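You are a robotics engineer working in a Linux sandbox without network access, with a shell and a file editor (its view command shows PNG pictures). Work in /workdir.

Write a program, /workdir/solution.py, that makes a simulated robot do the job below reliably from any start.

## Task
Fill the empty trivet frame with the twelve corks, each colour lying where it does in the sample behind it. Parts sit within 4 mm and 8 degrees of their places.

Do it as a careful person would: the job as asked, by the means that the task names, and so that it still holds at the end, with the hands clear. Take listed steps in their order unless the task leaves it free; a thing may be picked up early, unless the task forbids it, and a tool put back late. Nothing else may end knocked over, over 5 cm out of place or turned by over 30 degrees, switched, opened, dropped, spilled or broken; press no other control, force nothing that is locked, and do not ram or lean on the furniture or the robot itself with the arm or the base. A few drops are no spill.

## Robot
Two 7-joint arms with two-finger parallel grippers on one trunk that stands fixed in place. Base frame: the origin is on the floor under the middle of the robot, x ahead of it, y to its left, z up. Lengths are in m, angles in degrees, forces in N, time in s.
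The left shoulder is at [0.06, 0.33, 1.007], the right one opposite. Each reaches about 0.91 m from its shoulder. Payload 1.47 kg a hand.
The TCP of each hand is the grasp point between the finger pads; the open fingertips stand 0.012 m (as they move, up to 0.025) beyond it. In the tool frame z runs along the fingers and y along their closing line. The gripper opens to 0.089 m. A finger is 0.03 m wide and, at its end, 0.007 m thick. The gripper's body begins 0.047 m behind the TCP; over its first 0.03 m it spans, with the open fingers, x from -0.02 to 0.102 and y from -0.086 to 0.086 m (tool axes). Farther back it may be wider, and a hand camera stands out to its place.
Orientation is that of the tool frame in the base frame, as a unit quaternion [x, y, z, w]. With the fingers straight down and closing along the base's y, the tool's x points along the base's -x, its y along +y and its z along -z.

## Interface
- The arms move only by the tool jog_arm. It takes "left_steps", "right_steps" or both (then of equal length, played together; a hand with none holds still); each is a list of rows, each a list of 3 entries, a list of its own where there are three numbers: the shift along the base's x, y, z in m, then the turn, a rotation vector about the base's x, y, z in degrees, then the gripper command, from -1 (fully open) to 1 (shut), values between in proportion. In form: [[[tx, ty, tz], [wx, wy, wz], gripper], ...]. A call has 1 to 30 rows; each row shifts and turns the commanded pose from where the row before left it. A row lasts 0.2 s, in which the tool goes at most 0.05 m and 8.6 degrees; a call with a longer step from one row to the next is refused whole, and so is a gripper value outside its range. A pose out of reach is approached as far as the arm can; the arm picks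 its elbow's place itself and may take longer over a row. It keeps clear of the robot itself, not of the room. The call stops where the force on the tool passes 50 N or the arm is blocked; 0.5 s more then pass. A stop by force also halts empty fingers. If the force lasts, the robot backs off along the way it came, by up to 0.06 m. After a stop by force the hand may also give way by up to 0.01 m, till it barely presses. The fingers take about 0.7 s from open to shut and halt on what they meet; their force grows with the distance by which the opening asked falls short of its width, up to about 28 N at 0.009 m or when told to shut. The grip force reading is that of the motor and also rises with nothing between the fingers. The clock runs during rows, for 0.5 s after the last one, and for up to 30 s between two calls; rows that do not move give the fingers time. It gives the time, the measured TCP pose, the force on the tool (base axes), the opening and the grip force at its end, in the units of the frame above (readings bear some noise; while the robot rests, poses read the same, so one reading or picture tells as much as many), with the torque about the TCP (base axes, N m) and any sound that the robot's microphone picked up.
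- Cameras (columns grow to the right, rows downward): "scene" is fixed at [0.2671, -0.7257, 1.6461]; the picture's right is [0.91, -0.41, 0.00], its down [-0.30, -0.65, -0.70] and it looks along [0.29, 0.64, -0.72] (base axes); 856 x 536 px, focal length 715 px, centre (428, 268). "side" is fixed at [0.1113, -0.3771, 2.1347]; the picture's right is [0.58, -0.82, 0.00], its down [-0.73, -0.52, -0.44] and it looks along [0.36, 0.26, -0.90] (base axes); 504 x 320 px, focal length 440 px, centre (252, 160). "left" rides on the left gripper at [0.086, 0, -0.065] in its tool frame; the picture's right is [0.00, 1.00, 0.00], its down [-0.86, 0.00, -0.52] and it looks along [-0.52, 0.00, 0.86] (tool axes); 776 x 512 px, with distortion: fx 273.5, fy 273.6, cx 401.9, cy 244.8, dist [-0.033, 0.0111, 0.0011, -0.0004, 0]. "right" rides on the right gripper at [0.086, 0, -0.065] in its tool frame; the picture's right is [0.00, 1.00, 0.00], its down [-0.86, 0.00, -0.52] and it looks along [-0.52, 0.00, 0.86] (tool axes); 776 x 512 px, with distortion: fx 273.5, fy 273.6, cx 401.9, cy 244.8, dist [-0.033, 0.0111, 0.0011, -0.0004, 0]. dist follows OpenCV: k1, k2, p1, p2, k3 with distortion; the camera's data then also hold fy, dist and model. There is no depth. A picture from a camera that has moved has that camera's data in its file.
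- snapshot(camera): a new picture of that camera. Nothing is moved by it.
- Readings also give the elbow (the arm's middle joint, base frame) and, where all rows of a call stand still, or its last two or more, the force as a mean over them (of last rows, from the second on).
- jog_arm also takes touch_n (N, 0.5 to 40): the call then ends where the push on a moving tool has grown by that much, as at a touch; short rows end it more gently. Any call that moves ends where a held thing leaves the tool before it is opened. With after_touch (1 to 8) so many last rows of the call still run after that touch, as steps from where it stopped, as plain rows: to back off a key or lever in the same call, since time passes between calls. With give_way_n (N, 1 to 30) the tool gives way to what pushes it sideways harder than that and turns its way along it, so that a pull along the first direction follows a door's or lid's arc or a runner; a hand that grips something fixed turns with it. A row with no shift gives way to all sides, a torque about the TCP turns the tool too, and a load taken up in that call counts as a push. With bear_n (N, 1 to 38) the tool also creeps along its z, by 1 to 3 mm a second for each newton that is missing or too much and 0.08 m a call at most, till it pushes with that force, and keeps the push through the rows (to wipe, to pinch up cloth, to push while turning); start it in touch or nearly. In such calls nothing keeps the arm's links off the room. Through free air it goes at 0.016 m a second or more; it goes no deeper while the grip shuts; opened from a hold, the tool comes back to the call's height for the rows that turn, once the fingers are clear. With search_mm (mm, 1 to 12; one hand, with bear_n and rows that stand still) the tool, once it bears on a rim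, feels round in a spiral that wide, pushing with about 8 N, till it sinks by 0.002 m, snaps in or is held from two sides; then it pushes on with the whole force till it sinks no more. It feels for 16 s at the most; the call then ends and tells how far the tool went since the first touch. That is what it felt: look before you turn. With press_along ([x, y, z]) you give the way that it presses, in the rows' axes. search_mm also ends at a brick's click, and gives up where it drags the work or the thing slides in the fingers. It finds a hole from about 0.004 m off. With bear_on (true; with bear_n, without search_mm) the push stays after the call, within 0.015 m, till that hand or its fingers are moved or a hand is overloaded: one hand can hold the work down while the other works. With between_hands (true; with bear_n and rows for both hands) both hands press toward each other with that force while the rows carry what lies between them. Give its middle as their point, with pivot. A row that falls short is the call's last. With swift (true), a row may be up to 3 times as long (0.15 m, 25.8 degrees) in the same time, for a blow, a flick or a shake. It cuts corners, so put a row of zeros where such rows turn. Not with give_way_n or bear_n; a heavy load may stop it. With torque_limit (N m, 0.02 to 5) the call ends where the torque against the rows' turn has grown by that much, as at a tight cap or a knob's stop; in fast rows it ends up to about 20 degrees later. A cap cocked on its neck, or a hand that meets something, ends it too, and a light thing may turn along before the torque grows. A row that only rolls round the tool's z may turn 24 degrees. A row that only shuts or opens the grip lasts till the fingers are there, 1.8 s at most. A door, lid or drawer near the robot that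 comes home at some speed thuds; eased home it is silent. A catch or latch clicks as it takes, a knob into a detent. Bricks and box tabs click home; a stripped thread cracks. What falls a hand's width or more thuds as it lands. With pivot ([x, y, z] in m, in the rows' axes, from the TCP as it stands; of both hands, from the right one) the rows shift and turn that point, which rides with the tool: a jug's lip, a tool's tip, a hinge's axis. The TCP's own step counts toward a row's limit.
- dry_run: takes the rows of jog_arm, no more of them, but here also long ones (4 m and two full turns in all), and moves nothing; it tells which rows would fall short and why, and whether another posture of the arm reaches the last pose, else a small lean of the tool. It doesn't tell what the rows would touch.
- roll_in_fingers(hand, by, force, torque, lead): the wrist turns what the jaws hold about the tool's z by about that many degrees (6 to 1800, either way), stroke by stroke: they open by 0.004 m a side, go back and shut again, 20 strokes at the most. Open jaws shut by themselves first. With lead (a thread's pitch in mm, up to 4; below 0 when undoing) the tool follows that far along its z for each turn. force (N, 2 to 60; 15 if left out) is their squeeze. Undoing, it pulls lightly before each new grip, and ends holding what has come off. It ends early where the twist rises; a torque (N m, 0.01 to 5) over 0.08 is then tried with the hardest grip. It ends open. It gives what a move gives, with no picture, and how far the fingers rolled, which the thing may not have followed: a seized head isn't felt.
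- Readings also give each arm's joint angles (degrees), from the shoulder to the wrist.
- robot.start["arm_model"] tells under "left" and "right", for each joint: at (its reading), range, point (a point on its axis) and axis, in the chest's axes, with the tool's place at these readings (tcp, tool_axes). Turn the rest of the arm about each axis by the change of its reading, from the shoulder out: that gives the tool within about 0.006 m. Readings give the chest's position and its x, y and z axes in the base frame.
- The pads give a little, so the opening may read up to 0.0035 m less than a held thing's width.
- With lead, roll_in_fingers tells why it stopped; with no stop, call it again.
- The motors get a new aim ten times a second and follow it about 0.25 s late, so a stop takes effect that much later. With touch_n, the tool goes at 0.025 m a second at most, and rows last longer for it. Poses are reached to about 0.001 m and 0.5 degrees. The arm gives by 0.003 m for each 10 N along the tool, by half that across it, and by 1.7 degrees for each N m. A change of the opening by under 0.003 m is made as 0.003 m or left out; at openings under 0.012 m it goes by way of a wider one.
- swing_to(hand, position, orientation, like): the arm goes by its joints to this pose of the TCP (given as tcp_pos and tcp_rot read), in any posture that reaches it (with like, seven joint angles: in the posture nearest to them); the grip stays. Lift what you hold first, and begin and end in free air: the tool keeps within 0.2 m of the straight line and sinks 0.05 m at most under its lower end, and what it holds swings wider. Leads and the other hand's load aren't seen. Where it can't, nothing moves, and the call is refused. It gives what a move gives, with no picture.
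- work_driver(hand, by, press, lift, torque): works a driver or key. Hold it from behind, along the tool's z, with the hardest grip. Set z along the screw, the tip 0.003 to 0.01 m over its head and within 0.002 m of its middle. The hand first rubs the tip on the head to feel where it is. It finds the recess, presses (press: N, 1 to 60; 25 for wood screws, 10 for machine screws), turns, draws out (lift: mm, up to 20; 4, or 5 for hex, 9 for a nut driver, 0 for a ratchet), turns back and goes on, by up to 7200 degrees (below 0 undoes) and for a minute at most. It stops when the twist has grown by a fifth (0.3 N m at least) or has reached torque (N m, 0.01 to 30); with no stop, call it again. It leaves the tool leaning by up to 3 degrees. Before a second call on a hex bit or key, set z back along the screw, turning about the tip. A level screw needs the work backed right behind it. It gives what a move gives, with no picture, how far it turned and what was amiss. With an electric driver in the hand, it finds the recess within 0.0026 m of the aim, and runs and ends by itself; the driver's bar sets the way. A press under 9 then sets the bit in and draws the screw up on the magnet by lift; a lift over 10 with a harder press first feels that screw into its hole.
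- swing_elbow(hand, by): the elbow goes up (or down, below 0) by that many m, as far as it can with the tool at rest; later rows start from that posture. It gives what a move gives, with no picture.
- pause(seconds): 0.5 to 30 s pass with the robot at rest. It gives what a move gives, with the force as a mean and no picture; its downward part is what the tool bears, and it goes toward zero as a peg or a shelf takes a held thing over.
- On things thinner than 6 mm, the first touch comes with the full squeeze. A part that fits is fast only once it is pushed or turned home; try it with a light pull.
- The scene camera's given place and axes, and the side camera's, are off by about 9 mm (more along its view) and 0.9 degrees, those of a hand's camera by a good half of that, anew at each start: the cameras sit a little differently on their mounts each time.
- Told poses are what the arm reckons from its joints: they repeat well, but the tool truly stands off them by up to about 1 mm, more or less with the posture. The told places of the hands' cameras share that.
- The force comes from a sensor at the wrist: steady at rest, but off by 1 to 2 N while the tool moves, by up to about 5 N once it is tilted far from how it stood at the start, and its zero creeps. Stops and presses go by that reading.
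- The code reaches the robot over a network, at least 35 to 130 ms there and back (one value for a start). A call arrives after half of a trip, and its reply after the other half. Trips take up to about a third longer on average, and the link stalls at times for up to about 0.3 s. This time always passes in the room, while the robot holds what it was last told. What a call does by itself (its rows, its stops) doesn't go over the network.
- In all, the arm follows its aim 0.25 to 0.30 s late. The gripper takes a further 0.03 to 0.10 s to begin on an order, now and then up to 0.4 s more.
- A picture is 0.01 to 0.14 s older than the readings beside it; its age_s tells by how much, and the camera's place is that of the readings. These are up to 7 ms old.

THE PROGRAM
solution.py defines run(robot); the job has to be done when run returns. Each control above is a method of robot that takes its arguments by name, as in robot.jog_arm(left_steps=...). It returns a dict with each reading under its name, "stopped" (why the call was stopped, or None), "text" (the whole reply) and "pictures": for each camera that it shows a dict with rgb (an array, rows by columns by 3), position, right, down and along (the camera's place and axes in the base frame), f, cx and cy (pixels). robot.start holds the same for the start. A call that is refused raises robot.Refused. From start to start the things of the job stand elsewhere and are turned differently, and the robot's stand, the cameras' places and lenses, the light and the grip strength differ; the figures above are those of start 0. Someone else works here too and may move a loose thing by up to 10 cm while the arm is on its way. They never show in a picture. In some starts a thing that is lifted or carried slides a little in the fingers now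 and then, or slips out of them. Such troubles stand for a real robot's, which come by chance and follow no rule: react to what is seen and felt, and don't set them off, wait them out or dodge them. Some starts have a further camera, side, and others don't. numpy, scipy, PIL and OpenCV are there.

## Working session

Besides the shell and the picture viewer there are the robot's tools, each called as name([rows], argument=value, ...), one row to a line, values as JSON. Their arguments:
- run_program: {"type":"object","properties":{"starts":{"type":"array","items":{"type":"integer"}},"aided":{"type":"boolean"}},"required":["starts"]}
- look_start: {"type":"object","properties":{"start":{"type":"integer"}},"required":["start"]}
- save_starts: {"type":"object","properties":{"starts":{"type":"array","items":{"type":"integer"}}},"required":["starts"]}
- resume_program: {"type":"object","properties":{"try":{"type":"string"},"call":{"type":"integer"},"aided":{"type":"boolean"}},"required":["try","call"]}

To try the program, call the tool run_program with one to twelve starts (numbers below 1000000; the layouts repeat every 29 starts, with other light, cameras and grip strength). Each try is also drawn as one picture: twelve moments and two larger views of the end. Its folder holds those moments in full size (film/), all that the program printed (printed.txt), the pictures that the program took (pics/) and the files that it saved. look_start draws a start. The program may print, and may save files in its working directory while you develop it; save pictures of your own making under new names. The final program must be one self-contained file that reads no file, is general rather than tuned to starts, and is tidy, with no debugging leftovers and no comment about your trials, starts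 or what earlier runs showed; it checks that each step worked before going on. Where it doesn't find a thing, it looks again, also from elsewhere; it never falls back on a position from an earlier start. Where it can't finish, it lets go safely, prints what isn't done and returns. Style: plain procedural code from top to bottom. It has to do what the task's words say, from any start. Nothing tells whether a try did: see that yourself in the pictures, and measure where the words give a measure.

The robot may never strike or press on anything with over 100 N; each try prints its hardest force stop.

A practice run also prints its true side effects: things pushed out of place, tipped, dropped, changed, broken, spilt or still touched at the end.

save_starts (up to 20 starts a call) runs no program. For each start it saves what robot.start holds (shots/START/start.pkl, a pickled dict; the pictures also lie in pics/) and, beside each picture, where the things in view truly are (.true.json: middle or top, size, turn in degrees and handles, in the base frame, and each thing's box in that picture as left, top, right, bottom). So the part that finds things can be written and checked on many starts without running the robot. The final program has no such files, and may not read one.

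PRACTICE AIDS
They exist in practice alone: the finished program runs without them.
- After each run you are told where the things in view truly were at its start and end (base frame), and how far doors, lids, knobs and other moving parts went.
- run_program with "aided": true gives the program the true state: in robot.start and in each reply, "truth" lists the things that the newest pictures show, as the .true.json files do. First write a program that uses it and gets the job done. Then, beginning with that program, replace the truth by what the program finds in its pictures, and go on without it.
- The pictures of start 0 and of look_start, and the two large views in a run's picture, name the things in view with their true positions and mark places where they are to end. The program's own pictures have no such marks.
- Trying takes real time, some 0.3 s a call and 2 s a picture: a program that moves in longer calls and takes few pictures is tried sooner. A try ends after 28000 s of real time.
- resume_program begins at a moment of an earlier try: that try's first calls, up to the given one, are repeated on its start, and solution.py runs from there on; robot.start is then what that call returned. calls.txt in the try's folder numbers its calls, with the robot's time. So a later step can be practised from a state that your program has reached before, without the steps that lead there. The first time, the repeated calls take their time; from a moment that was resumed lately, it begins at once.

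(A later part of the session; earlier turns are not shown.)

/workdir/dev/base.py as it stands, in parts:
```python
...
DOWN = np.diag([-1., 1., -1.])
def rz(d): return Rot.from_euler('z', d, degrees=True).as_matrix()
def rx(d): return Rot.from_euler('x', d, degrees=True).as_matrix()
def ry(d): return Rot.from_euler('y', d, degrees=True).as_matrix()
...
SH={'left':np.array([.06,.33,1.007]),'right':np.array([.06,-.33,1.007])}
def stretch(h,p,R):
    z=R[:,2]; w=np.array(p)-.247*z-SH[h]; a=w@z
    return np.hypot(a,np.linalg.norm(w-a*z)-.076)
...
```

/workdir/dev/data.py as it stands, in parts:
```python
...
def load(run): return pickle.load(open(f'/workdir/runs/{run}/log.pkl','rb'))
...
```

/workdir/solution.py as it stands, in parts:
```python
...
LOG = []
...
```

```bash
cd /workdir; ls; ls dev runs; cat dev/base.py; cat dev/geo2.py; cat dev/data.py
```

```text
dev
pics
runs
shots
solution.py
start0
dev:
a.png
b.png
base.py
cal.pkl
data.py
geo1.py
geo2.py
m0.png
m1.png
m2.png
mm.py
mont.py
show.py
stats.py
z.png

runs:
003_start0
004_start0
005_start0
005_start1
005_start10
005_start12
005_start14
005_start15
005_start16
005_start17
005_start5
005_start8
import pickle, time
import numpy as np, cv2
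from scipy.spatial.transform import Rotation as Rot
DOWN = np.diag([-1., 1., -1.])
def rz(d): return Rot.from_euler('z', d, degrees=True).as_matrix()
def rx(d): return Rot.from_euler('x', d, degrees=True).as_matrix()
def ry(d): return Rot.from_euler('y', d, degrees=True).as_matrix()
S = {}
LOG = []
def pose(h):
    r = S['r']
    return np.array(r[h+'_tcp_pos']), Rot.from_quat(r[h+'_tcp_rot']).as_matrix()
def gcmd(w): return float(np.clip(1-2*w/0.089,-1,1))
def move(robot, h, p, R=None, g=None, step=0.04, turn=8, hold=0, **kw):
    p0, R0 = pose(h)
    if R is None: R = R0
    if g is None: g = S.get(h+'g', -1.)
    S[h+'g'] = g
    d = np.array(p)-p0
    w = Rot.from_matrix(R@R0.T).as_rotvec(degrees=True)
    n = max(1, int(np.ceil(max(np.linalg.norm(d)/step, np.linalg.norm(w)/turn))))
    rows = [[list(map(float,d/n)), list(map(float,w/n)), g]]*n + [[[0,0,0],[0,0,0],g]]*hold
    t=time.time()
    for i in range(0,len(rows),30):
        r = robot.jog_arm(**{h+'_steps': rows[i:i+30]}, **kw)
        S['r'] = r
        if r['stopped']: break
    p1,R1 = pose(h)
    print('move',h,np.round(p,4),'err mm',np.round((p1-p)*1e3,1),'deg',np.round(Rot.from_matrix(R1@R.T).as_rotvec(degrees=True),2),'stop',r['stopped'],'gap',r[h+'_finger_gap'],'gf',r[h+'_gripper_force'],'F',r[h+'_contact_force'],'J',r[h+'_joint angles'],'t',r['time'],'pics',list(r.get('pictures',{})),'real %.1f'%(time.time()-t))
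    return r
def snap(robot,h,name):
    r = robot.snapshot(camera=h)
    pic = dict(r['pictures'][h]); 
    LOG.append(dict(name=name,pic=pic,read={k:v for k,v in S['r'].items() if k!='pictures'},truth=r.get('truth')))
    pickle.dump(LOG,open('log.pkl','wb'))
    return r
SH={'left':np.array([.06,.33,1.007]),'right':np.array([.06,-.33,1.007])}
def stretch(h,p,R):
    z=R[:,2]; w=np.array(p)-.247*z-SH[h]; a=w@z
    return np.hypot(a,np.linalg.norm(w-a*z)-.076)
def leaned(h,p,R,lim=.63):
    d=np.array(p)-SH[h]; ax=np.array([d[1],-d[0],0]); ax/=np.linalg.norm(ax)
    for a in range(0,45):
        Q=Rot.from_rotvec(ax*a,degrees=True).as_matrix()@R
        if stretch(h,p,Q)<lim: break
    return Q
# offline: learn finger edge geometry and frame dimensions jointly over starts
import sys; sys.path.insert(0,'dev')
from data import *
import cv2
from scipy.spatial.transform import Rotation as Rot
from scipy.ndimage import map_coordinates
from scipy.optimize import least_squares
np.set_printoptions(precision=2,suppress=True,linewidth=200)
def camera(pic,m):
    told=np.array([pic['right'],pic['down'],pic['along']])
    return dict(pic,axes=Rot.from_rotvec(m[:3]).as_matrix()@told,position=pic['position']+m[3:]@told)
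def project(cam,X):
    c=(X-cam['position'])@cam['axes'].T
    x,y=c[...,0]/c[...,2],c[...,1]/c[...,2]; k1,k2,p1,p2,k3=cam['dist']; r=x*x+y*y; g=1+r*(k1+r*(k2+r*k3))
    return np.stack([(x*g+2*p1*x*y+p2*(r+2*x*x))*cam['f']+cam['cx'],(y*g+2*p2*x*y+p1*(r+2*y*y))*cam['fy']+cam['cy']],-1)
def edges(F,cam,P,T,O,reach):
    uv=project(cam,P); t=project(cam,P+T*1e-4)-uv; t/=np.linalg.norm(t,axis=1)[:,None]
    n=np.c_[-t[:,1],t[:,0]]; n*=np.sign(((project(cam,P+O*1e-4)-uv)*n).sum(1))[:,None]
    s=np.arange(-reach-1.5,reach+1.51,.5)
    q=uv[:,None,None]+s[None,:,None,None]*n[:,None,None]+np.array([-1.5,0,1.5])[None,None,:,None]*t[:,None,None]
    v=map_coordinates(F,[q[...,1],q[...,0]],order=1,mode='nearest').mean(2)
    g=v[:,:-4]-v[:,4:]; s=s[2:-2]
    k=np.argmax(g[:,1:-1],1)+1; i=np.arange(len(P)); a,b,c=g[i,k-1],g[i,k],g[i,k+1]
    off=s[k]+.5*np.clip(.5*(a-c)/np.minimum(a-2*b+c,-1e-6),-1,1)
    return uv+n*off[:,None],n,b
def tool_of(pic):
    A=np.array([pic['right'],pic['down'],pic['along']]); sn,cs=.5165,.8563
    M=np.array([[0,1,0],[-cs,0,-sn],[-sn,0,cs]]); R=A.T@M
    return pic['position']-R@[.086,0,-.065],R
TIP={48:.0225,64:.0200,89:.012}
def finger(G,gap):
    t1,w1,thin,thick,w2,dy,T48,T64,T89=G; g=gap/2+dy; T={48:T48,64:T64,89:T89}[min(TIP,key=lambda k:abs(k-gap*1e3))]
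    P=[];Tn=[];O=[]
    for s in(-1,1):
        for a,b,o,n in [((-.010,g,T-t1),(.010,g,T-t1),(0,-1,0),12),((-w1,g,T-.028),(-w1,g,T-.007),(0,-1,0),12),((w2,g+thin,T-.012),(w2,g+thin,T-.003),(0,1,0),8),((thick,g+.0027,T),(thick,g+.0047,T),(0,0,1),4)]:
            a,b,o=[np.array(v)*[1,s,1] for v in(a,b,o)]
            P.append(np.linspace(a,b,n)); Tn.append(np.tile((b-a)/np.linalg.norm(b-a),(n,1))); O.append(np.tile(o,(n,1)))
    return np.vstack(P),np.vstack(Tn),np.vstack(O)
def frame(D,eye):
    A,B,a,b,e,d=D; P=[];T=[];O=[];K=[]
    for ax,half,inner,ln,li in((0,B,b,A,a),(1,A,a,B,b)):
        for s in(-1,1):
            o=np.eye(3)[ax]*s; t=np.eye(3)[1-ax]; u=np.linspace(-1,1,40 if ax==0 else 28)[:,None]
            side=eye@o>half
            P.append(o*half+u*t*(ln-.004)+[0,0,-e*side]); O.append(np.tile([0,0,-1.] if side else o,(len(u),1))); T.append(np.tile(t,(len(u),1))); K+=[int(side)]*len(u)
            side=eye@o<inner
            P.append(o*inner+u*t*(li-.004)+[0,0,-d*side]); O.append(np.tile([0,0,-1.] if side else -o,(len(u),1))); T.append(np.tile(t,(len(u),1))); K+=[2+int(side)]*len(u)
    return np.vstack(P),np.vstack(T),np.vstack(O),np.array(K)
def rz(a): return Rot.from_euler('z',a).as_matrix()
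G0=np.array([.002,.0145,.006,.015,.016,0,.0232,.0205,.0125]); D0=np.array([.09075,.0648,.07665,.05065,.0105,.0101])
groups=[]
for r in RUNS:
    L=load(r); fr=thing(L,'trivet frame')
    for h in('left','right'):
        V=[]
        for l in L:
            if l['name'].startswith(h) and l['name'][-1] in'0123456' or l['name'] in(h+'_tray',h+'_cork'):
                p=l['pic']; im=cv2.GaussianBlur(p['rgb'].astype('float32'),(0,0),.7)
                tp=np.array(l['read'][h+'_tcp_pos']); tR=Rot.from_quat(l['read'][h+'_tcp_rot']).as_matrix()
                A=np.array([[0,1,0],[-.8563,0,-.5165],[-.5165,0,.8563]])@tR.T; p=dict(p,position=tp+tR@[.086,0,-.065],right=A[0],down=A[1],along=A[2])
                V.append(dict(pic=p,warm=im[...,0]-im[...,2],dark=-im.mean(2),tp=tp,tR=tR,gap=l['read'][h+'_finger_gap'],fr=l['name'][-1] in '0123456',name=l['name']))
        if r+h not in('005_start5left','005_start8right','005_start12left','005_start14right'): groups.append(dict(name=r+h,V=V,x=np.r_[np.zeros(6),np.array(fr['centre'])+[0,0,.011],np.radians(fr['yaw']+90)],truth=np.r_[np.array(fr['centre'])+[0,0,.011],np.radians(fr['yaw']+90)]))
def observe(g,G,D,rf,rr):
    for v in g['V']:
        cam=camera(v['pic'],g['x'][:6]); P,T,O=finger(G,v['gap'])
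        uv,n,b=edges(v['dark'],cam,P@v['tR'].T+v['tp'],T@v['tR'].T,O@v['tR'].T,rf); v['fo']=(uv,n,b>20)
        if v['fr']:
            R=rz(g['x'][9]); v['eye']=(cam['position']-g['x'][6:9])@R; P,T,O,K=frame(D,v['eye'])
            uv,n,b=edges(v['warm'],cam,P@R.T+g['x'][6:9],T@R.T,O@R.T,rr)
            ok=(b>12)&(uv>4).all(1)&(uv<[772,380]).all(1)&~((uv[:,1]>280)&(abs(abs(uv[:,0]-400)-v['gap']*1350-20)<50))
            v['ro']=(uv,n,ok,K)
def resid(g,x,G,D,split=False):
    a=[];b=[]
    for v in g['V']:
        cam=camera(v['pic'],x[:6]); P,_,_=finger(G,v['gap']); uv,n,ok=v['fo']
        a.append((((project(cam,P@v['tR'].T+v['tp'])-uv)*n).sum(1)*ok))
        if v['fr']:
            P=frame(D,v['eye'])[0]; uv,n,ok,K=v['ro']
            b.append((((project(cam,P@rz(x[9]).T+x[6:9])-uv)*n).sum(1)*ok))
    return (a,b) if split else np.concatenate(a+b+[x[:3]/.01,x[3:6]/.005])
G,D=G0.copy(),D0.copy()
for g in groups:
    for rf,rr,sc in((1,22,6),(1,14,4),(1,8,2),(8,4,2),(5,4,1),(3,3,.7)):
        observe(g,G,D,rf,rr)
        if rf==1:
            for v in g['V']: v['fo']=(v['fo'][0],v['fo'][1],v['fo'][2]&False)
        g['x']=least_squares(lambda x:resid(g,x,G,D),g['x'],loss='cauchy',f_scale=sc,x_scale=1e-3,max_nfev=15).x
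for it in range(10):
    H=np.zeros((15,15)); gr=np.zeros(15); keep=[]
    for g in groups:
        observe(g,G,D,3,3); z=np.r_[g['x'],G,D]; f=lambda z:resid(g,z[:10],z[10:19],z[19:]); r=f(z)
        J=np.array([(f(z+np.eye(25)[k]*1e-6)-r)/1e-6 for k in range(25)]).T; w=1/(1+(r/.7)**2)
        N=J.T@(J*w[:,None]); b=J.T@(w*r); I=np.linalg.inv(N[:10,:10])
        H+=N[10:,10:]-N[10:,:10]@I@N[:10,10:]; gr+=b[10:]-N[10:,:10]@I@b[:10]; keep.append((I,N[:10,10:],b[:10]))
    pr=np.ones(15)*1e5; d=-np.linalg.solve(H+np.diag(pr),gr+pr*(np.r_[G,D]-np.r_[G0,D0]))
    G+=d[:9];D+=d[9:]
    for g,(I,N,b) in zip(groups,keep): g['x']=g['x']-I@(b+N@d)
    print(it,G*1e3,D*1e3)
for g in groups:
    a,b=resid(g,g['x'],G,D,True); a=np.concatenate(a);b=np.concatenate(b)
    print(g['name'],'rot deg',np.degrees(g['x'][:3]),'mm',g['x'][3:6]*1e3,'frame-truth',(g['x'][6:9]-g['truth'][:3])*1e3,'%.2f'%np.degrees(g['x'][9]-g['truth'][3]),'med res %.2f %.2f'%(np.median(abs(a[a!=0])),np.median(abs(b[b!=0]))))
pickle.dump({g['name']:g['x'] for g in groups},open('dev/cal.pkl','wb'))
pickle.dump((groups,G,D),open('/tmp/groups.pkl','wb'))
for gap in(48,64,89):
    A=[]
    for g in groups:
        a,b=resid(g,g['x'],G,D,True)
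        for v,r in zip(g['V'],a):
            if abs(v['gap']*1e3-gap)<3: A.append(np.where(r==0,np.nan,r))
    A=np.array(A); m=np.nanmedian(A,0); sd=np.nanmedian(abs(A-m),0)
    for s in(0,36):
        print(gap,s,[ (np.round(m[s+a],1).item(),np.round(m[s+b-1],1).item(),np.round(sd[s+a:s+b].mean(),2).item()) for a,b in((0,12),(12,24),(24,32),(32,36))])
import pickle,glob,numpy as np,re
def load(run): return pickle.load(open(f'/workdir/runs/{run}/log.pkl','rb'))
RUNS=['005_start%d'%s for s in (0,1,5,8,10,12,14,15,16,17)]
def thing(L,name):
    for l in L:
        for t in l['truth'] or []:
            if t['name']==name: return t
```

View /workdir/start0/pics/000_scene.png

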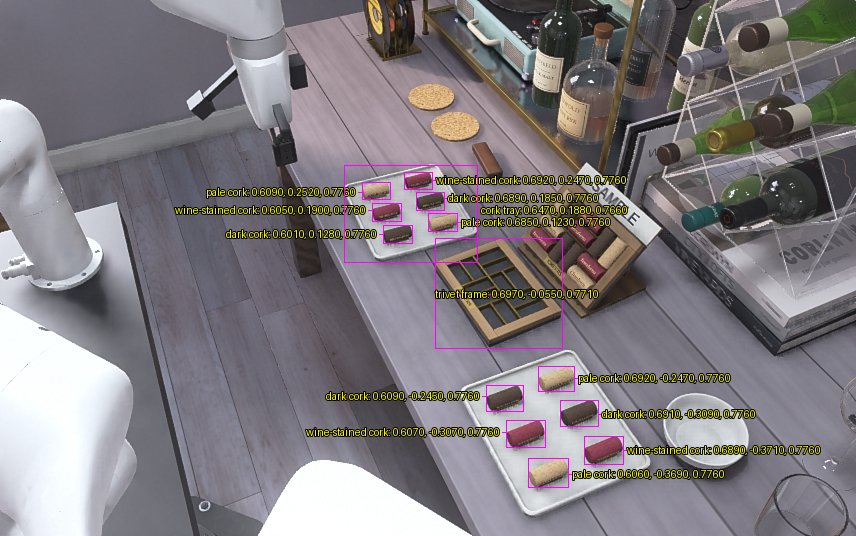

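```bash
cd /workdir; cat solution.py; cat dev/show.py dev/mm.py; python dev/show.py dev/a.png 2 1.0 005_start1:left_over 005_start1:left_0 005_start1:left_3 005_start1:left_6 005_start1:left_tray 005_start1:left_cork
```

```text
import pickle, time
import numpy as np, cv2
from scipy.spatial.transform import Rotation as Rot
DOWN = np.diag([-1., 1., -1.])
def rz(d): return Rot.from_euler('z', d, degrees=True).as_matrix()
def rx(d): return Rot.from_euler('x', d, degrees=True).as_matrix()
def ry(d): return Rot.from_euler('y', d, degrees=True).as_matrix()
S = {}
LOG = []
def pose(h):
    r = S['r']
    return np.array(r[h+'_tcp_pos']), Rot.from_quat(r[h+'_tcp_rot']).as_matrix()
def gcmd(w): return float(np.clip(1-2*w/0.089,-1,1))
def move(robot, h, p, R=None, g=None, step=0.04, turn=8, hold=0, **kw):
    p0, R0 = pose(h)
    if R is None: R = R0
    if g is None: g = S.get(h+'g', -1.)
    S[h+'g'] = g
    d = np.array(p)-p0
    w = Rot.from_matrix(R@R0.T).as_rotvec(degrees=True)
    n = max(1, int(np.ceil(max(np.linalg.norm(d)/step, np.linalg.norm(w)/turn))))
    rows = [[list(map(float,d/n)), list(map(float,w/n)), g]]*n + [[[0,0,0],[0,0,0],g]]*hold
    t=time.time()
    for i in range(0,len(rows),30):
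        r = robot.jog_arm(**{h+'_steps': rows[i:i+30]}, **kw)
        S['r'] = r
        if r['stopped']: break
    p1,R1 = pose(h)
    print('move',h,np.round(p,4),'err mm',np.round((p1-p)*1e3,1),'deg',np.round(Rot.from_matrix(R1@R.T).as_rotvec(degrees=True),2),'stop',r['stopped'],'gap',r[h+'_finger_gap'],'gf',r[h+'_gripper_force'],'F',r[h+'_contact_force'],'J',r[h+'_joint angles'],'t',r['time'],'pics',list(r.get('pictures',{})),'real %.1f'%(time.time()-t))
    return r
def snap(robot,h,name):
    r = robot.snapshot(camera=h)
    pic = dict(r['pictures'][h]); 
    LOG.append(dict(name=name,pic=pic,read={k:v for k,v in S['r'].items() if k!='pictures'},truth=r.get('truth')))
    pickle.dump(LOG,open('log.pkl','wb'))
    return r
SH={'left':np.array([.06,.33,1.007]),'right':np.array([.06,-.33,1.007])}
def stretch(h,p,R):
    z=R[:,2]; w=np.array(p)-.247*z-SH[h]; a=w@z
    return np.hypot(a,np.linalg.norm(w-a*z)-.076)
def leaned(h,p,R,lim=.63):
    d=np.array(p)-SH[h]; ax=np.array([d[1],-d[0],0]); ax/=np.linalg.norm(ax)
    for a in range(0,45):
        Q=Rot.from_rotvec(ax*a,degrees=True).as_matrix()@R
        if stretch(h,p,Q)<lim: break
    return Q
def run(robot):
    S['r']=robot.start
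    T=robot.start['truth']
    c=np.array([t for t in T if t['name']=='trivet frame'][0]['centre'])
    corks=np.array([t['centre'] for t in T if t['name'].endswith('cork')])
    for h,s in (('left',1),('right',-1)):
        o='right' if s>0 else 'left'
        move(robot,o,[0.40,-s*0.40,1.0],DOWN)
        move(robot,h,[0.45,s*0.05,1.0],DOWN); snap(robot,h,h+'_over')
        for k,(d,psi,lean,side,g) in enumerate([((-.08,0,.13),0,0,0,.089),((-.03,0,.08),0,-12,0,.048),((-.04,.03,.10),45,0,0,.064),((-.02,.03,.09),90,0,0,.048),((-.02,0.0,.07),90,0,25,.048),((-.01,0.0,.11),135,20,0,.089),((-.03,0.0,.13),180,25,0,.048)]):
            p=c+np.array(d)*[1,s,1]
            R=leaned(h,p,ry(-lean)@rx(-s*side)@rz(s*psi)@DOWN)
            move(robot,h,p,R,g=gcmd(g),hold=2); snap(robot,h,h+'_%d'%k)
        t=corks[s*(corks[:,1]-c[1])>0].mean(0)
        p=t+[0,s*0.03,.12]; move(robot,h,p,leaned(h,p,rz(s*90)@DOWN),g=-1); snap(robot,h,h+'_tray')
        p=t+[-.042,0,.06]; move(robot,h,p,leaned(h,p,rz(s*90)@DOWN),g=gcmd(.064)); snap(robot,h,h+'_cork')
        move(robot,h,[0.45,s*0.3,1.0],DOWN)
import sys,cv2,numpy as np,pickle
# show.py out cols scale run:name ...
out,cols,sc=sys.argv[1],int(sys.argv[2]),float(sys.argv[3])
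ims=[];C={}
for f in sys.argv[4:]:
    r,n=f.split(':')
    if r not in C: C[r]={l['name']:l for l in pickle.load(open(f'runs/{r}/log.pkl','rb'))}
    im=cv2.resize(C[r][n]['pic']['rgb'][...,::-1],(int(776*sc),int(512*sc)),interpolation=cv2.INTER_AREA if sc<1 else cv2.INTER_CUBIC)
    cv2.putText(im,f,(5,20),0,0.6,(0,255,255),2); ims.append(im)
while len(ims)%cols: ims.append(np.zeros_like(ims[0]))
cv2.imwrite(out,np.vstack([np.hstack(ims[i:i+cols]) for i in range(0,len(ims),cols)]))
import sys,cv2,numpy as np
# mm.py out cols scale files...
out,cols,sc=sys.argv[1],int(sys.argv[2]),float(sys.argv[3])
ims=[]
for f in sys.argv[4:]:
    im=cv2.resize(cv2.imread(f),(int(776*sc),int(512*sc)),interpolation=cv2.INTER_AREA if sc<1 else cv2.INTER_CUBIC)
    cv2.putText(im,f.split('/')[-1][:-4],(5,20),0,0.6,(0,255,255),2); ims.append(im)
while len(ims)%cols: ims.append(np.zeros_like(ims[0]))
cv2.imwrite(out,np.vstack([np.hstack(ims[i:i+cols]) for i in range(0,len(ims),cols)]))
```

View /workdir/dev/a.png

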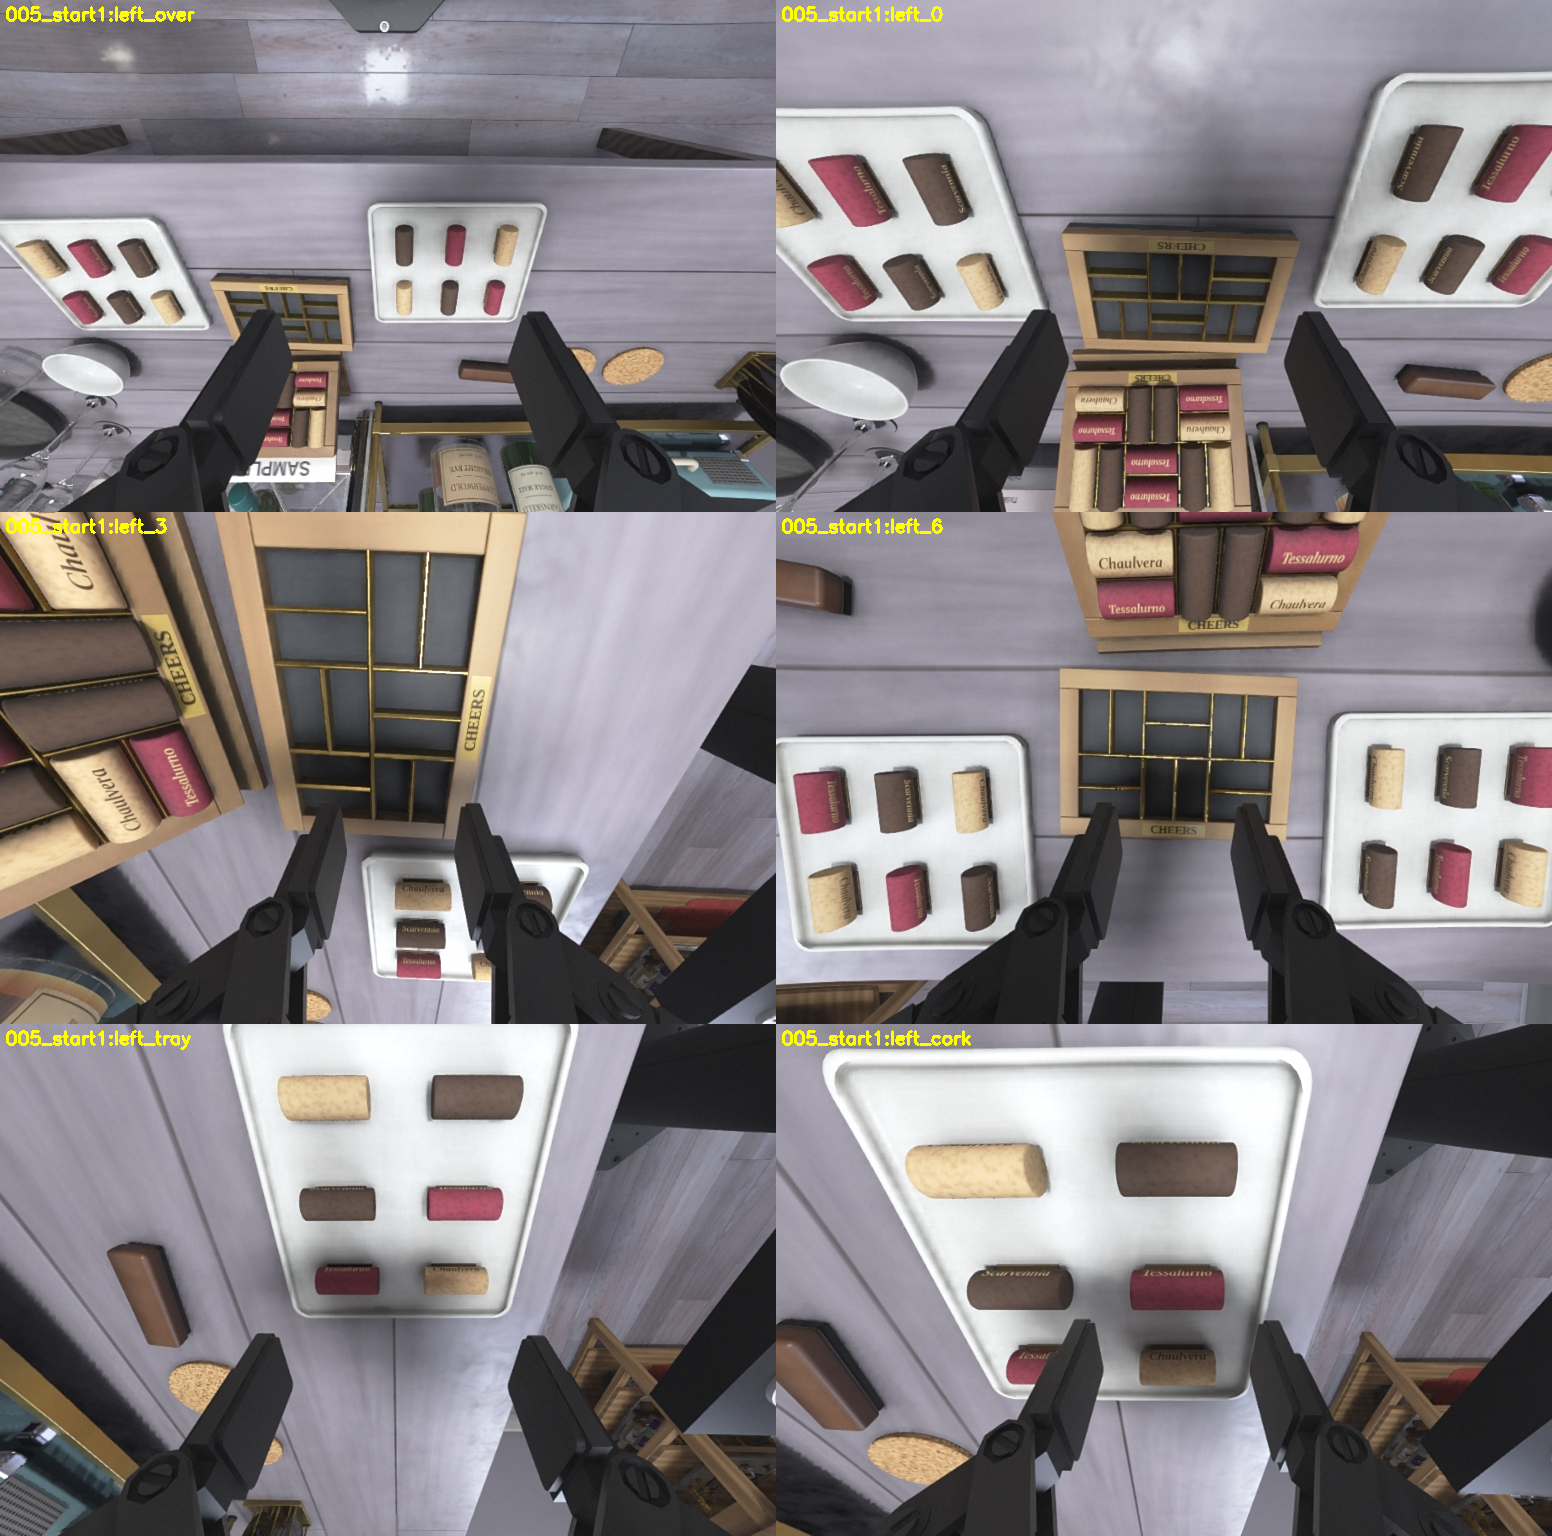

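```bash
cd /workdir; ls runs/005_start1 runs/005_start1/pics | head -40; cat runs/005_start1/pics/*003*.json | head -c 900; echo; head -5 runs/005_start1/calls.txt | cut -c1-200; df -h . | tail -1
cat > dev/reach.py <<'E'
import sys,json,glob; sys.path.insert(0,'dev')
from base import *
def plan(h,c,alpha,pref):
    s=1 if h=='left' else -1
    psi=s*((s*(alpha+90)-45)%180+45); best=None
    for tilt in range(-20,21):
        for lean in range(-10,41,2):
            R=rz(psi)@DOWN@rx(tilt)@ry(lean); p=c-R[:,2]*.024
            if max(stretch(h,p,R),stretch(h,p+[0,0,.03],R))<.638 and lean>=pref and (pref or lean<=24):
                k=abs(lean-pref)+3*abs(tilt)
                if best is None or k<best[0]: best=(k,lean,tilt)
    return best[1:] if best else None
for s in range(20):
    T={}
    for f in glob.glob(f'shots/{s}/pics/*.true.json'):
        d=json.load(open(f)); d=d if isinstance(d,list) else d.get('things')
        for t in d: T[(t['name'],tuple(t['centre']))]=t
    fr=[t for t in T.values() if t['name']=='trivet frame'][0]; c=np.array(fr['centre']);c[2]=.783; y=fr['yaw']+90
    out=[]
    for h,g in(('left',1),('right',-1)):
        out.append([plan(h,c+rz(y)@[X,g*Y,0],y+a,20 if a else 0) for X,Y,a in((.039,0,90),(.026,.039,0),(.026,.065,0),(-.026,.013,0))])
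        ck=[t for t in T.values() if t['name'].endswith('cork') and g*(t['centre'][1]-c[1])>0]
        w=max(ck,key=lambda t:np.linalg.norm(t['centre']-SH[h])); out[-1].append(plan(h,np.array(w['centre']),y,0))
    print(s,c[:2],y,str(out).replace(' ',''))
E
python dev/reach.py
```

```text
runs/005_start1:
calls.txt
film
film.png
log.pkl
pics
printed.txt
solution.py

runs/005_start1/pics:
000_left.json
000_left.png
000_right.json
000_right.png
000_scene.json
000_scene.png
000_side.json
000_side.png
003_left.json
003_left.png
005_left.json
005_left.png
008_left.json
008_left.png
010_left.json
010_left.png
012_left.json
012_left.png
015_left.json
015_left.png
017_left.json
017_left.png
019_left.json
019_left.png
022_left.json
022_left.png
024_left.json
024_left.png
029_right.json
029_right.png
{"position": [0.3645, 0.0504, 1.0638], "right": [-0.0015, 1.0, 0.0013], "down": [0.8566, 0.0006, 0.5161], "along": [0.5161, 0.0019, -0.8566], "f": 273.5, "cx": 401.9, "cy": 244.8, "fy": 273.6, "dist": [-0.033, 0.0111, 0.0011, -0.0004, 0], "model": "radial", "age_s": 0.039}
1 1.2 s jog_arm
2 2.4 s jog_arm
3 2.5 s snapshot
4 4.7 s jog_arm
5 4.7 s snapshot
/dev/vda        252G  2.5G   79G   4% /
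0 [ 0.697 -0.055] 2.0 [[(20,0),(18,0),(12,0),(4,0),(0,0)],[(20,0),(0,0),(0,0),(0,0),(0,0)]]
1 [ 0.657 -0.115] -2.0 [[(20,0),(16,0),(12,0),(4,0),(0,0)],[(20,0),(0,0),(0,0),(0,0),(0,0)]]
2 [0.69 0.03] 0.0 [[(20,0),(0,0),(0,0),(0,0),(0,0)],[(20,0),(6,-2),(6,0),(0,0),(0,0)]]
3 [ 0.657 -0.033] 6.0 [[(20,0),(0,0),(0,0),(0,0),(0,0)],[(20,0),(0,0),(0,0),(0,0),(0,0)]]
4 [ 0.586 -0.016] 7.0 [[(20,0),(0,0),(0,0),(0,0),(0,0)],[(20,0),(0,0),(0,0),(0,0),(0,0)]]
5 [ 0.69 -0.12] 0.0 [[(28,0),(24,3),(24,0),(14,0),(0,0)],[(20,0),(0,0),(0,0),(0,0),(0,0)]]
6 [0.641 0.094] 0.0 [[(20,0),(0,0),(0,0),(0,0),(0,0)],[(20,0),(4,0),(0,0),(0,0),(0,0)]]
7 [ 0.64 -0.07] 0.0 [[(20,0),(0,0),(0,0),(0,0),(0,0)],[(20,0),(0,0),(0,0),(0,0),(0,0)]]
8 [0.74 0.03] 0.0 [[(20,0),(14,5),(2,7),(4,0),(0,0)],[(24,0),(16,-9),(10,-9),(16,0),(0,0)]]
9 [ 0.59  -0.093] -2.0 [[(20,0),(0,0),(0,0),(0,0),(0,0)],[(20,0),(0,0),(0,0),(0,0),(0,0)]]
10 [0.551 0.029] 9.0 [[(20,0),(0,0),(0,0),(0,0),(0,0)],[(20,0),(0,0),(0,0),(0,0),(0,0)]]
11 [0.738 0.04 ] -1.0 [[(20,0),(8,6),(6,5),(0,0),(0,0)],[(26,0),(24,-6),(12,-8),(16,0),(0,0)]]
12 [ 0.687 -0.055] 2.0 [[(20,0),(14,0),(8,0),(0,0),(0,0)],[(20,0),(0,0),(0,0),(0,0),(0,0)]]
13 [0.594 0.072] 3.0 [[(20,0),(0,0),(0,0),(0,0),(0,0)],[(20,0),(0,0),(0,0),(0,0),(0,0)]]
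14 [ 0.743 -0.011] -4.0 [[(22,0),(8,12),(2,12),(16,0),(0,0)],[(20,0),(18,-4),(12,-4),(8,0),(0,0)]]
15 [ 0.644 -0.08 ] -10.0 [[(20,0),(8,0),(0,1),(0,0),(0,0)],[(20,0),(0,0),(0,0),(0,0),(0,0)]]
16 [0.635 0.058] -3.0 [[(20,0),(0,0),(0,0),(0,0),(0,0)],[(20,0),(0,0),(0,0),(0,0),(0,0)]]
17 [ 0.537 -0.093] 2.0 [[(20,0),(0,0),(0,0),(0,0),(0,0)],[(20,0),(0,0),(0,0),(0,0),(0,0)]]
18 [ 0.637 -0.079] 6.0 [[(20,0),(0,0),(0,0),(0,0),(0,0)],[(20,0),(0,0),(0,0),(0,0),(0,0)]]
19 [ 0.647 -0.131] -1.0 [[(20,0),(16,0),(10,0),(4,0),(0,0)],[(20,0),(0,0),(0,0),(0,0),(0,0)]]
```

```bash
cd /workdir; cat > dev/aided.py <<'E'
import pickle
import numpy as np
from scipy.spatial.transform import Rotation as Rot
from scipy.optimize import linear_sum_assignment
DOWN = np.diag([-1., 1., -1.]); UP=np.array([0,0,1.])
def rz(d): return Rot.from_euler('z', d, degrees=True).as_matrix()
def rx(d): return Rot.from_euler('x', d, degrees=True).as_matrix()
def ry(d): return Rot.from_euler('y', d, degrees=True).as_matrix()
SIDE={'left':1,'right':-1}
S={'n':0}; LOG=[]; F=open('log.txt','w')
def note(*a): print(S['n'],*a,file=F,flush=True)
def pose(h): return np.array(S['r'][h+'_tcp_pos']), Rot.from_quat(S['r'][h+'_tcp_rot']).as_matrix()
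def call(robot,name,**k):
    r=getattr(robot,name)(**k); S['n']+=1
    if name!='snapshot': S['r']=r
    if r.get('truth'): S['T']=r['truth']
    return r
def move(robot,h,way,gap=None,step=.035,turn=8,hold=0,**kw):
    if gap is not None: S[h]=gap
    g=float(np.clip(1-2*S[h]/.089,-1,1)); p0,R0=pose(h); rows=[]
    for p,R in way:
        d=p-p0; w=Rot.from_matrix(R@R0.T).as_rotvec(degrees=True)
        n=max(1,int(np.ceil(max(np.linalg.norm(d)/step,np.linalg.norm(w)/turn))))
        rows+=[[(d/n).tolist(),(w/n).tolist(),g]]*n; p0,R0=p,R
    rows+=[[[0,0,0],[0,0,0],g]]*hold
    for i in range(0,len(rows),30):
        r=call(robot,'jog_arm',**{h+'_steps':rows[i:i+30]},**kw)
        if r['stopped']: break
    p1,R1=pose(h)
    note('move',h,np.round(p0,3),'err',np.round((p1-p0)*1e3,1),np.round(Rot.from_matrix(R1@R0.T).as_rotvec(degrees=True),1),'gap',r[h+'_finger_gap'],r[h+'_gripper_force'],'F',r[h+'_contact_force'],'J',np.round(r[h+'_joint angles']).astype(int),'t',r['time'],r['stopped'] or '',r.get('sound') or '')
    if 'hear' in r['text'] or 'thud' in r['text'] or (r['stopped'] and 'as much as was asked' not in r['stopped']): note('TEXT',r['text'][:600])
    return r
def snap(robot,h,name):
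    r=call(robot,'snapshot',camera=h)
    LOG.append(dict(n=S['n'],hand=h,name=name,read={k:v for k,v in S['r'].items() if k not in('pictures','truth')},truth=r.get('truth')))
    pickle.dump(LOG,open('log.pkl','wb')); return r['truth']
def stretch(h,p,R):
    z=R[:,2]; w=p-.247*z-[.06,.33*SIDE[h],1.007]; a=w@z
    return np.hypot(a,np.linalg.norm(w-a*z)-.076)
def plan(h,c,alpha):
    s=SIDE[h]; psi=s*((s*(alpha+90)-45)%180+45); pref=20 if abs(psi)>135 else 0
    opts=sorted((abs(l-pref)+3*abs(t),l,t) for t in range(-16,17) for l in range(pref,pref+25,2))
    for k,l,t in opts:
        R=rz(psi)@DOWN@rx(t)@ry(l); p=c-R[:,2]*.024
        if stretch(h,p,R)<.638 and stretch(h,p+.035*UP,R)<.638: return k,R,l,t
    return 999,None,0,0
LIKE=[10,10,-10,115,5,75,-90]
def park(robot,h):
    p,R=pose(h)
    if p[2]<.95: move(robot,h,[(np.array([p[0]-.06,p[1],.95]),R)])
    r=call(robot,'swing_to',hand=h,position=[.42,.40*SIDE[h],.98],orientation=Rot.from_matrix(rz(90*SIDE[h])@DOWN).as_quat().tolist(),like=LIKE)
    note('park',h,r[h+'_tcp_pos'],r[h+'_joint angles'],r['time'],r['stopped'])
SLOTS=[(.039,0,90,'w'),(.013,0,90,'w'),(.026,.039,0,'d'),(.026,.065,0,'p'),(-.013,.052,90,'p'),(-.039,.052,90,'w'),
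 (.026,-.039,0,'d'),(.026,-.065,0,'p'),(-.013,-.052,90,'w'),(-.039,-.052,90,'p'),(-.026,-.013,0,'d'),(-.026,.013,0,'d')]
def run(robot):
    S['r']=robot.start; S['left']=S['right']=.089
    T=robot.start['truth']; get=lambda T,n:[t for t in T if t['name']==n]
    fr=get(T,'trivet frame')[0]
    corks=[t for t in T if t['name'].endswith('cork')]
    for h in SIDE: park(robot,h)
    cur=None
    for i,(X,Y,a,col) in enumerate(SLOTS):
        h='left' if Y>0 or i==1 else 'right'
        if cur and cur!=h: park(robot,cur)
        cur=h
        mine=[t for t in corks if t['name'][0]==col and SIDE[h]*(t['centre'][1]-fr['centre'][1])>0]
        if not mine: note('none'); continue
        t=mine[0]; corks.remove(t)
        e=.003 if i>=10 else (.001,.002,.003,.004)[i%4]
        for k in range(3):
            c=np.array(t['centre']); _,R,l,tl=plan(h,c,t['yaw']+S.get('dy',0))
            if R is None: break
            p=c-R[:,2]*(.0225+e); p0,R0=pose(h)
            move(robot,h,[(np.r_[p0[:2],max(p0[2],p[2]+.055)],R0),(p+.055*UP,R),(p+.035*UP,R)],gap=.064)
            T=snap(robot,h,'cork%d'%i); c2=get(T,t['name'])
            t2=min(c2,key=lambda q:np.linalg.norm(q['centre']-c)) if c2 else t
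            note('cork',i,t['name'],t['centre'],t['yaw'],'now',t2['centre'],t2['yaw'],'lean',l,tl,'e',e); t=t2
            if np.linalg.norm(t2['centre']-c)<.002: break
        if R is None: continue
        move(robot,h,[(p,R)],step=.005,touch_n=4)
        move(robot,h,[(p,R)],gap=0.)
        move(robot,h,[(p+.045*UP,R)],step=.015)
        T=snap(robot,h,'lift%d'%i)
        def held(T):
            p1,R1=pose(h); q=[x for x in T if x['name'].endswith('cork')]
            if not q: return None
            q=min(q,key=lambda q:np.linalg.norm(q['centre']-p1-R1[:,2]*.024)); return np.round((q['centre']-p1)@R1*1e3,1),q['centre'],q['yaw'],q.get('tilt')
        note('held',held(T))
        for k in range(3):
            y=fr['yaw']+90; c=np.array(fr['centre'])+rz(y)@[X,Y,0]; c[2]=.783
            _,R,l,tl=plan(h,c,y+a); p=c-R[:,2]*(.0225+e)
            move(robot,h,[(p+.04*UP,R)],step=.025)
            T=snap(robot,h,'hover%d'%i); f2=(get(T,'trivet frame') or [fr])[0]
            note('slot',i,'lean',l,tl,'frame',f2['centre'],f2['yaw'],'held',held(T))
            d=np.linalg.norm(np.subtract(f2['centre'],fr['centre'])); fr=f2
            if d<.002: break
        if S['r'][h+'_finger_gap']<.04:
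            note('LOST',[(x['name'],x['centre'],x['yaw']) for x in T if x['name']==t['name']]); snap(robot,'scene','lost%d'%i) if 0 else None
            move(robot,h,[(p+.08*UP,R)],gap=.089); snap(robot,h,'lost%d'%i); continue
        low=0
        for sy in(-1,1):
            tips=np.array([[x,sy*yy,.0225] for x in(-.013,.013) for yy in(.024,.033)])@R.T+p
            far=(R[:,1]*sy)[0]>0
            low=max(low,(.7928 if i>=10 and far else .783)-tips[:,2].min())
        move(robot,h,[(p+.016*UP,R)],step=.004)
        move(robot,h,[(p+.015*UP,R),(p+low*UP,R)],step=.0015,touch_n=3)
        note('down to',round((pose(h)[0][2]-p[2])*1e3,1),'planned',round(low*1e3,1))
        move(robot,h,[pose(h)],gap=.054)
        move(robot,h,[(p+.045*UP,R)],step=.012)
        T=snap(robot,h,'done%d'%i); q=min(get(T,t['name']) or [t],key=lambda q:np.linalg.norm(q['centre']-c))
        note('RESULT',i,np.round((q['centre']-c)*1e3,1),q['yaw'],q.get('tilt'))
    park(robot,cur)
E
cp dev/aided.py solution.py; python -c "
import json;d=json.load(open('shots/0/pics/000_scene.true.json'));print(str(d)[:900])"
```

```text
{'time_s': 0.0, 'things': [{'name': 'trivet frame', 'centre': [0.697, -0.055, 0.771], 'size': [0.182, 0.131, 0.022], 'yaw': -88.0, 'tilt': 0, 'foot_top_z': [0.76, 0.782], 'box': [435, 238, 562, 348]}, {'name': 'wine-stained cork', 'centre': [0.607, -0.307, 0.776], 'size': [0.022, 0.022, 0.048], 'yaw': -91.0, 'tilt': 90, 'foot_top_z': [0.765, 0.787], 'box': [506, 420, 545, 447]}, {'name': 'pale cork', 'centre': [0.609, 0.252, 0.776], 'size': [0.022, 0.022, 0.048], 'yaw': -94.0, 'tilt': 90, 'foot_top_z': [0.765, 0.787], 'box': [362, 182, 390, 199]}, {'name': 'dark cork', 'centre': [0.691, -0.309, 0.776], 'size': [0.022, 0.022, 0.048], 'yaw': -91.0, 'tilt': 90, 'foot_top_z': [0.765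, 0.787], 'box': [560, 400, 598, 426]}, {'name': 'dark cork', 'centre': [0.601, 0.128, 0.776], 'size': [0.022, 0.022, 0.048], 'yaw': -94.0, 'tilt': 90, 'foot_top_z': [0.765, 0.787], 'box': [383, 225, 412, 243]}, {
```

```bash
cd /workdir; sed -i "s/t\['yaw'\]+S.get('dy',0)/t['yaw']+90/" dev/aided.py; cp dev/aided.py solution.py
```

```text
(no output)
```

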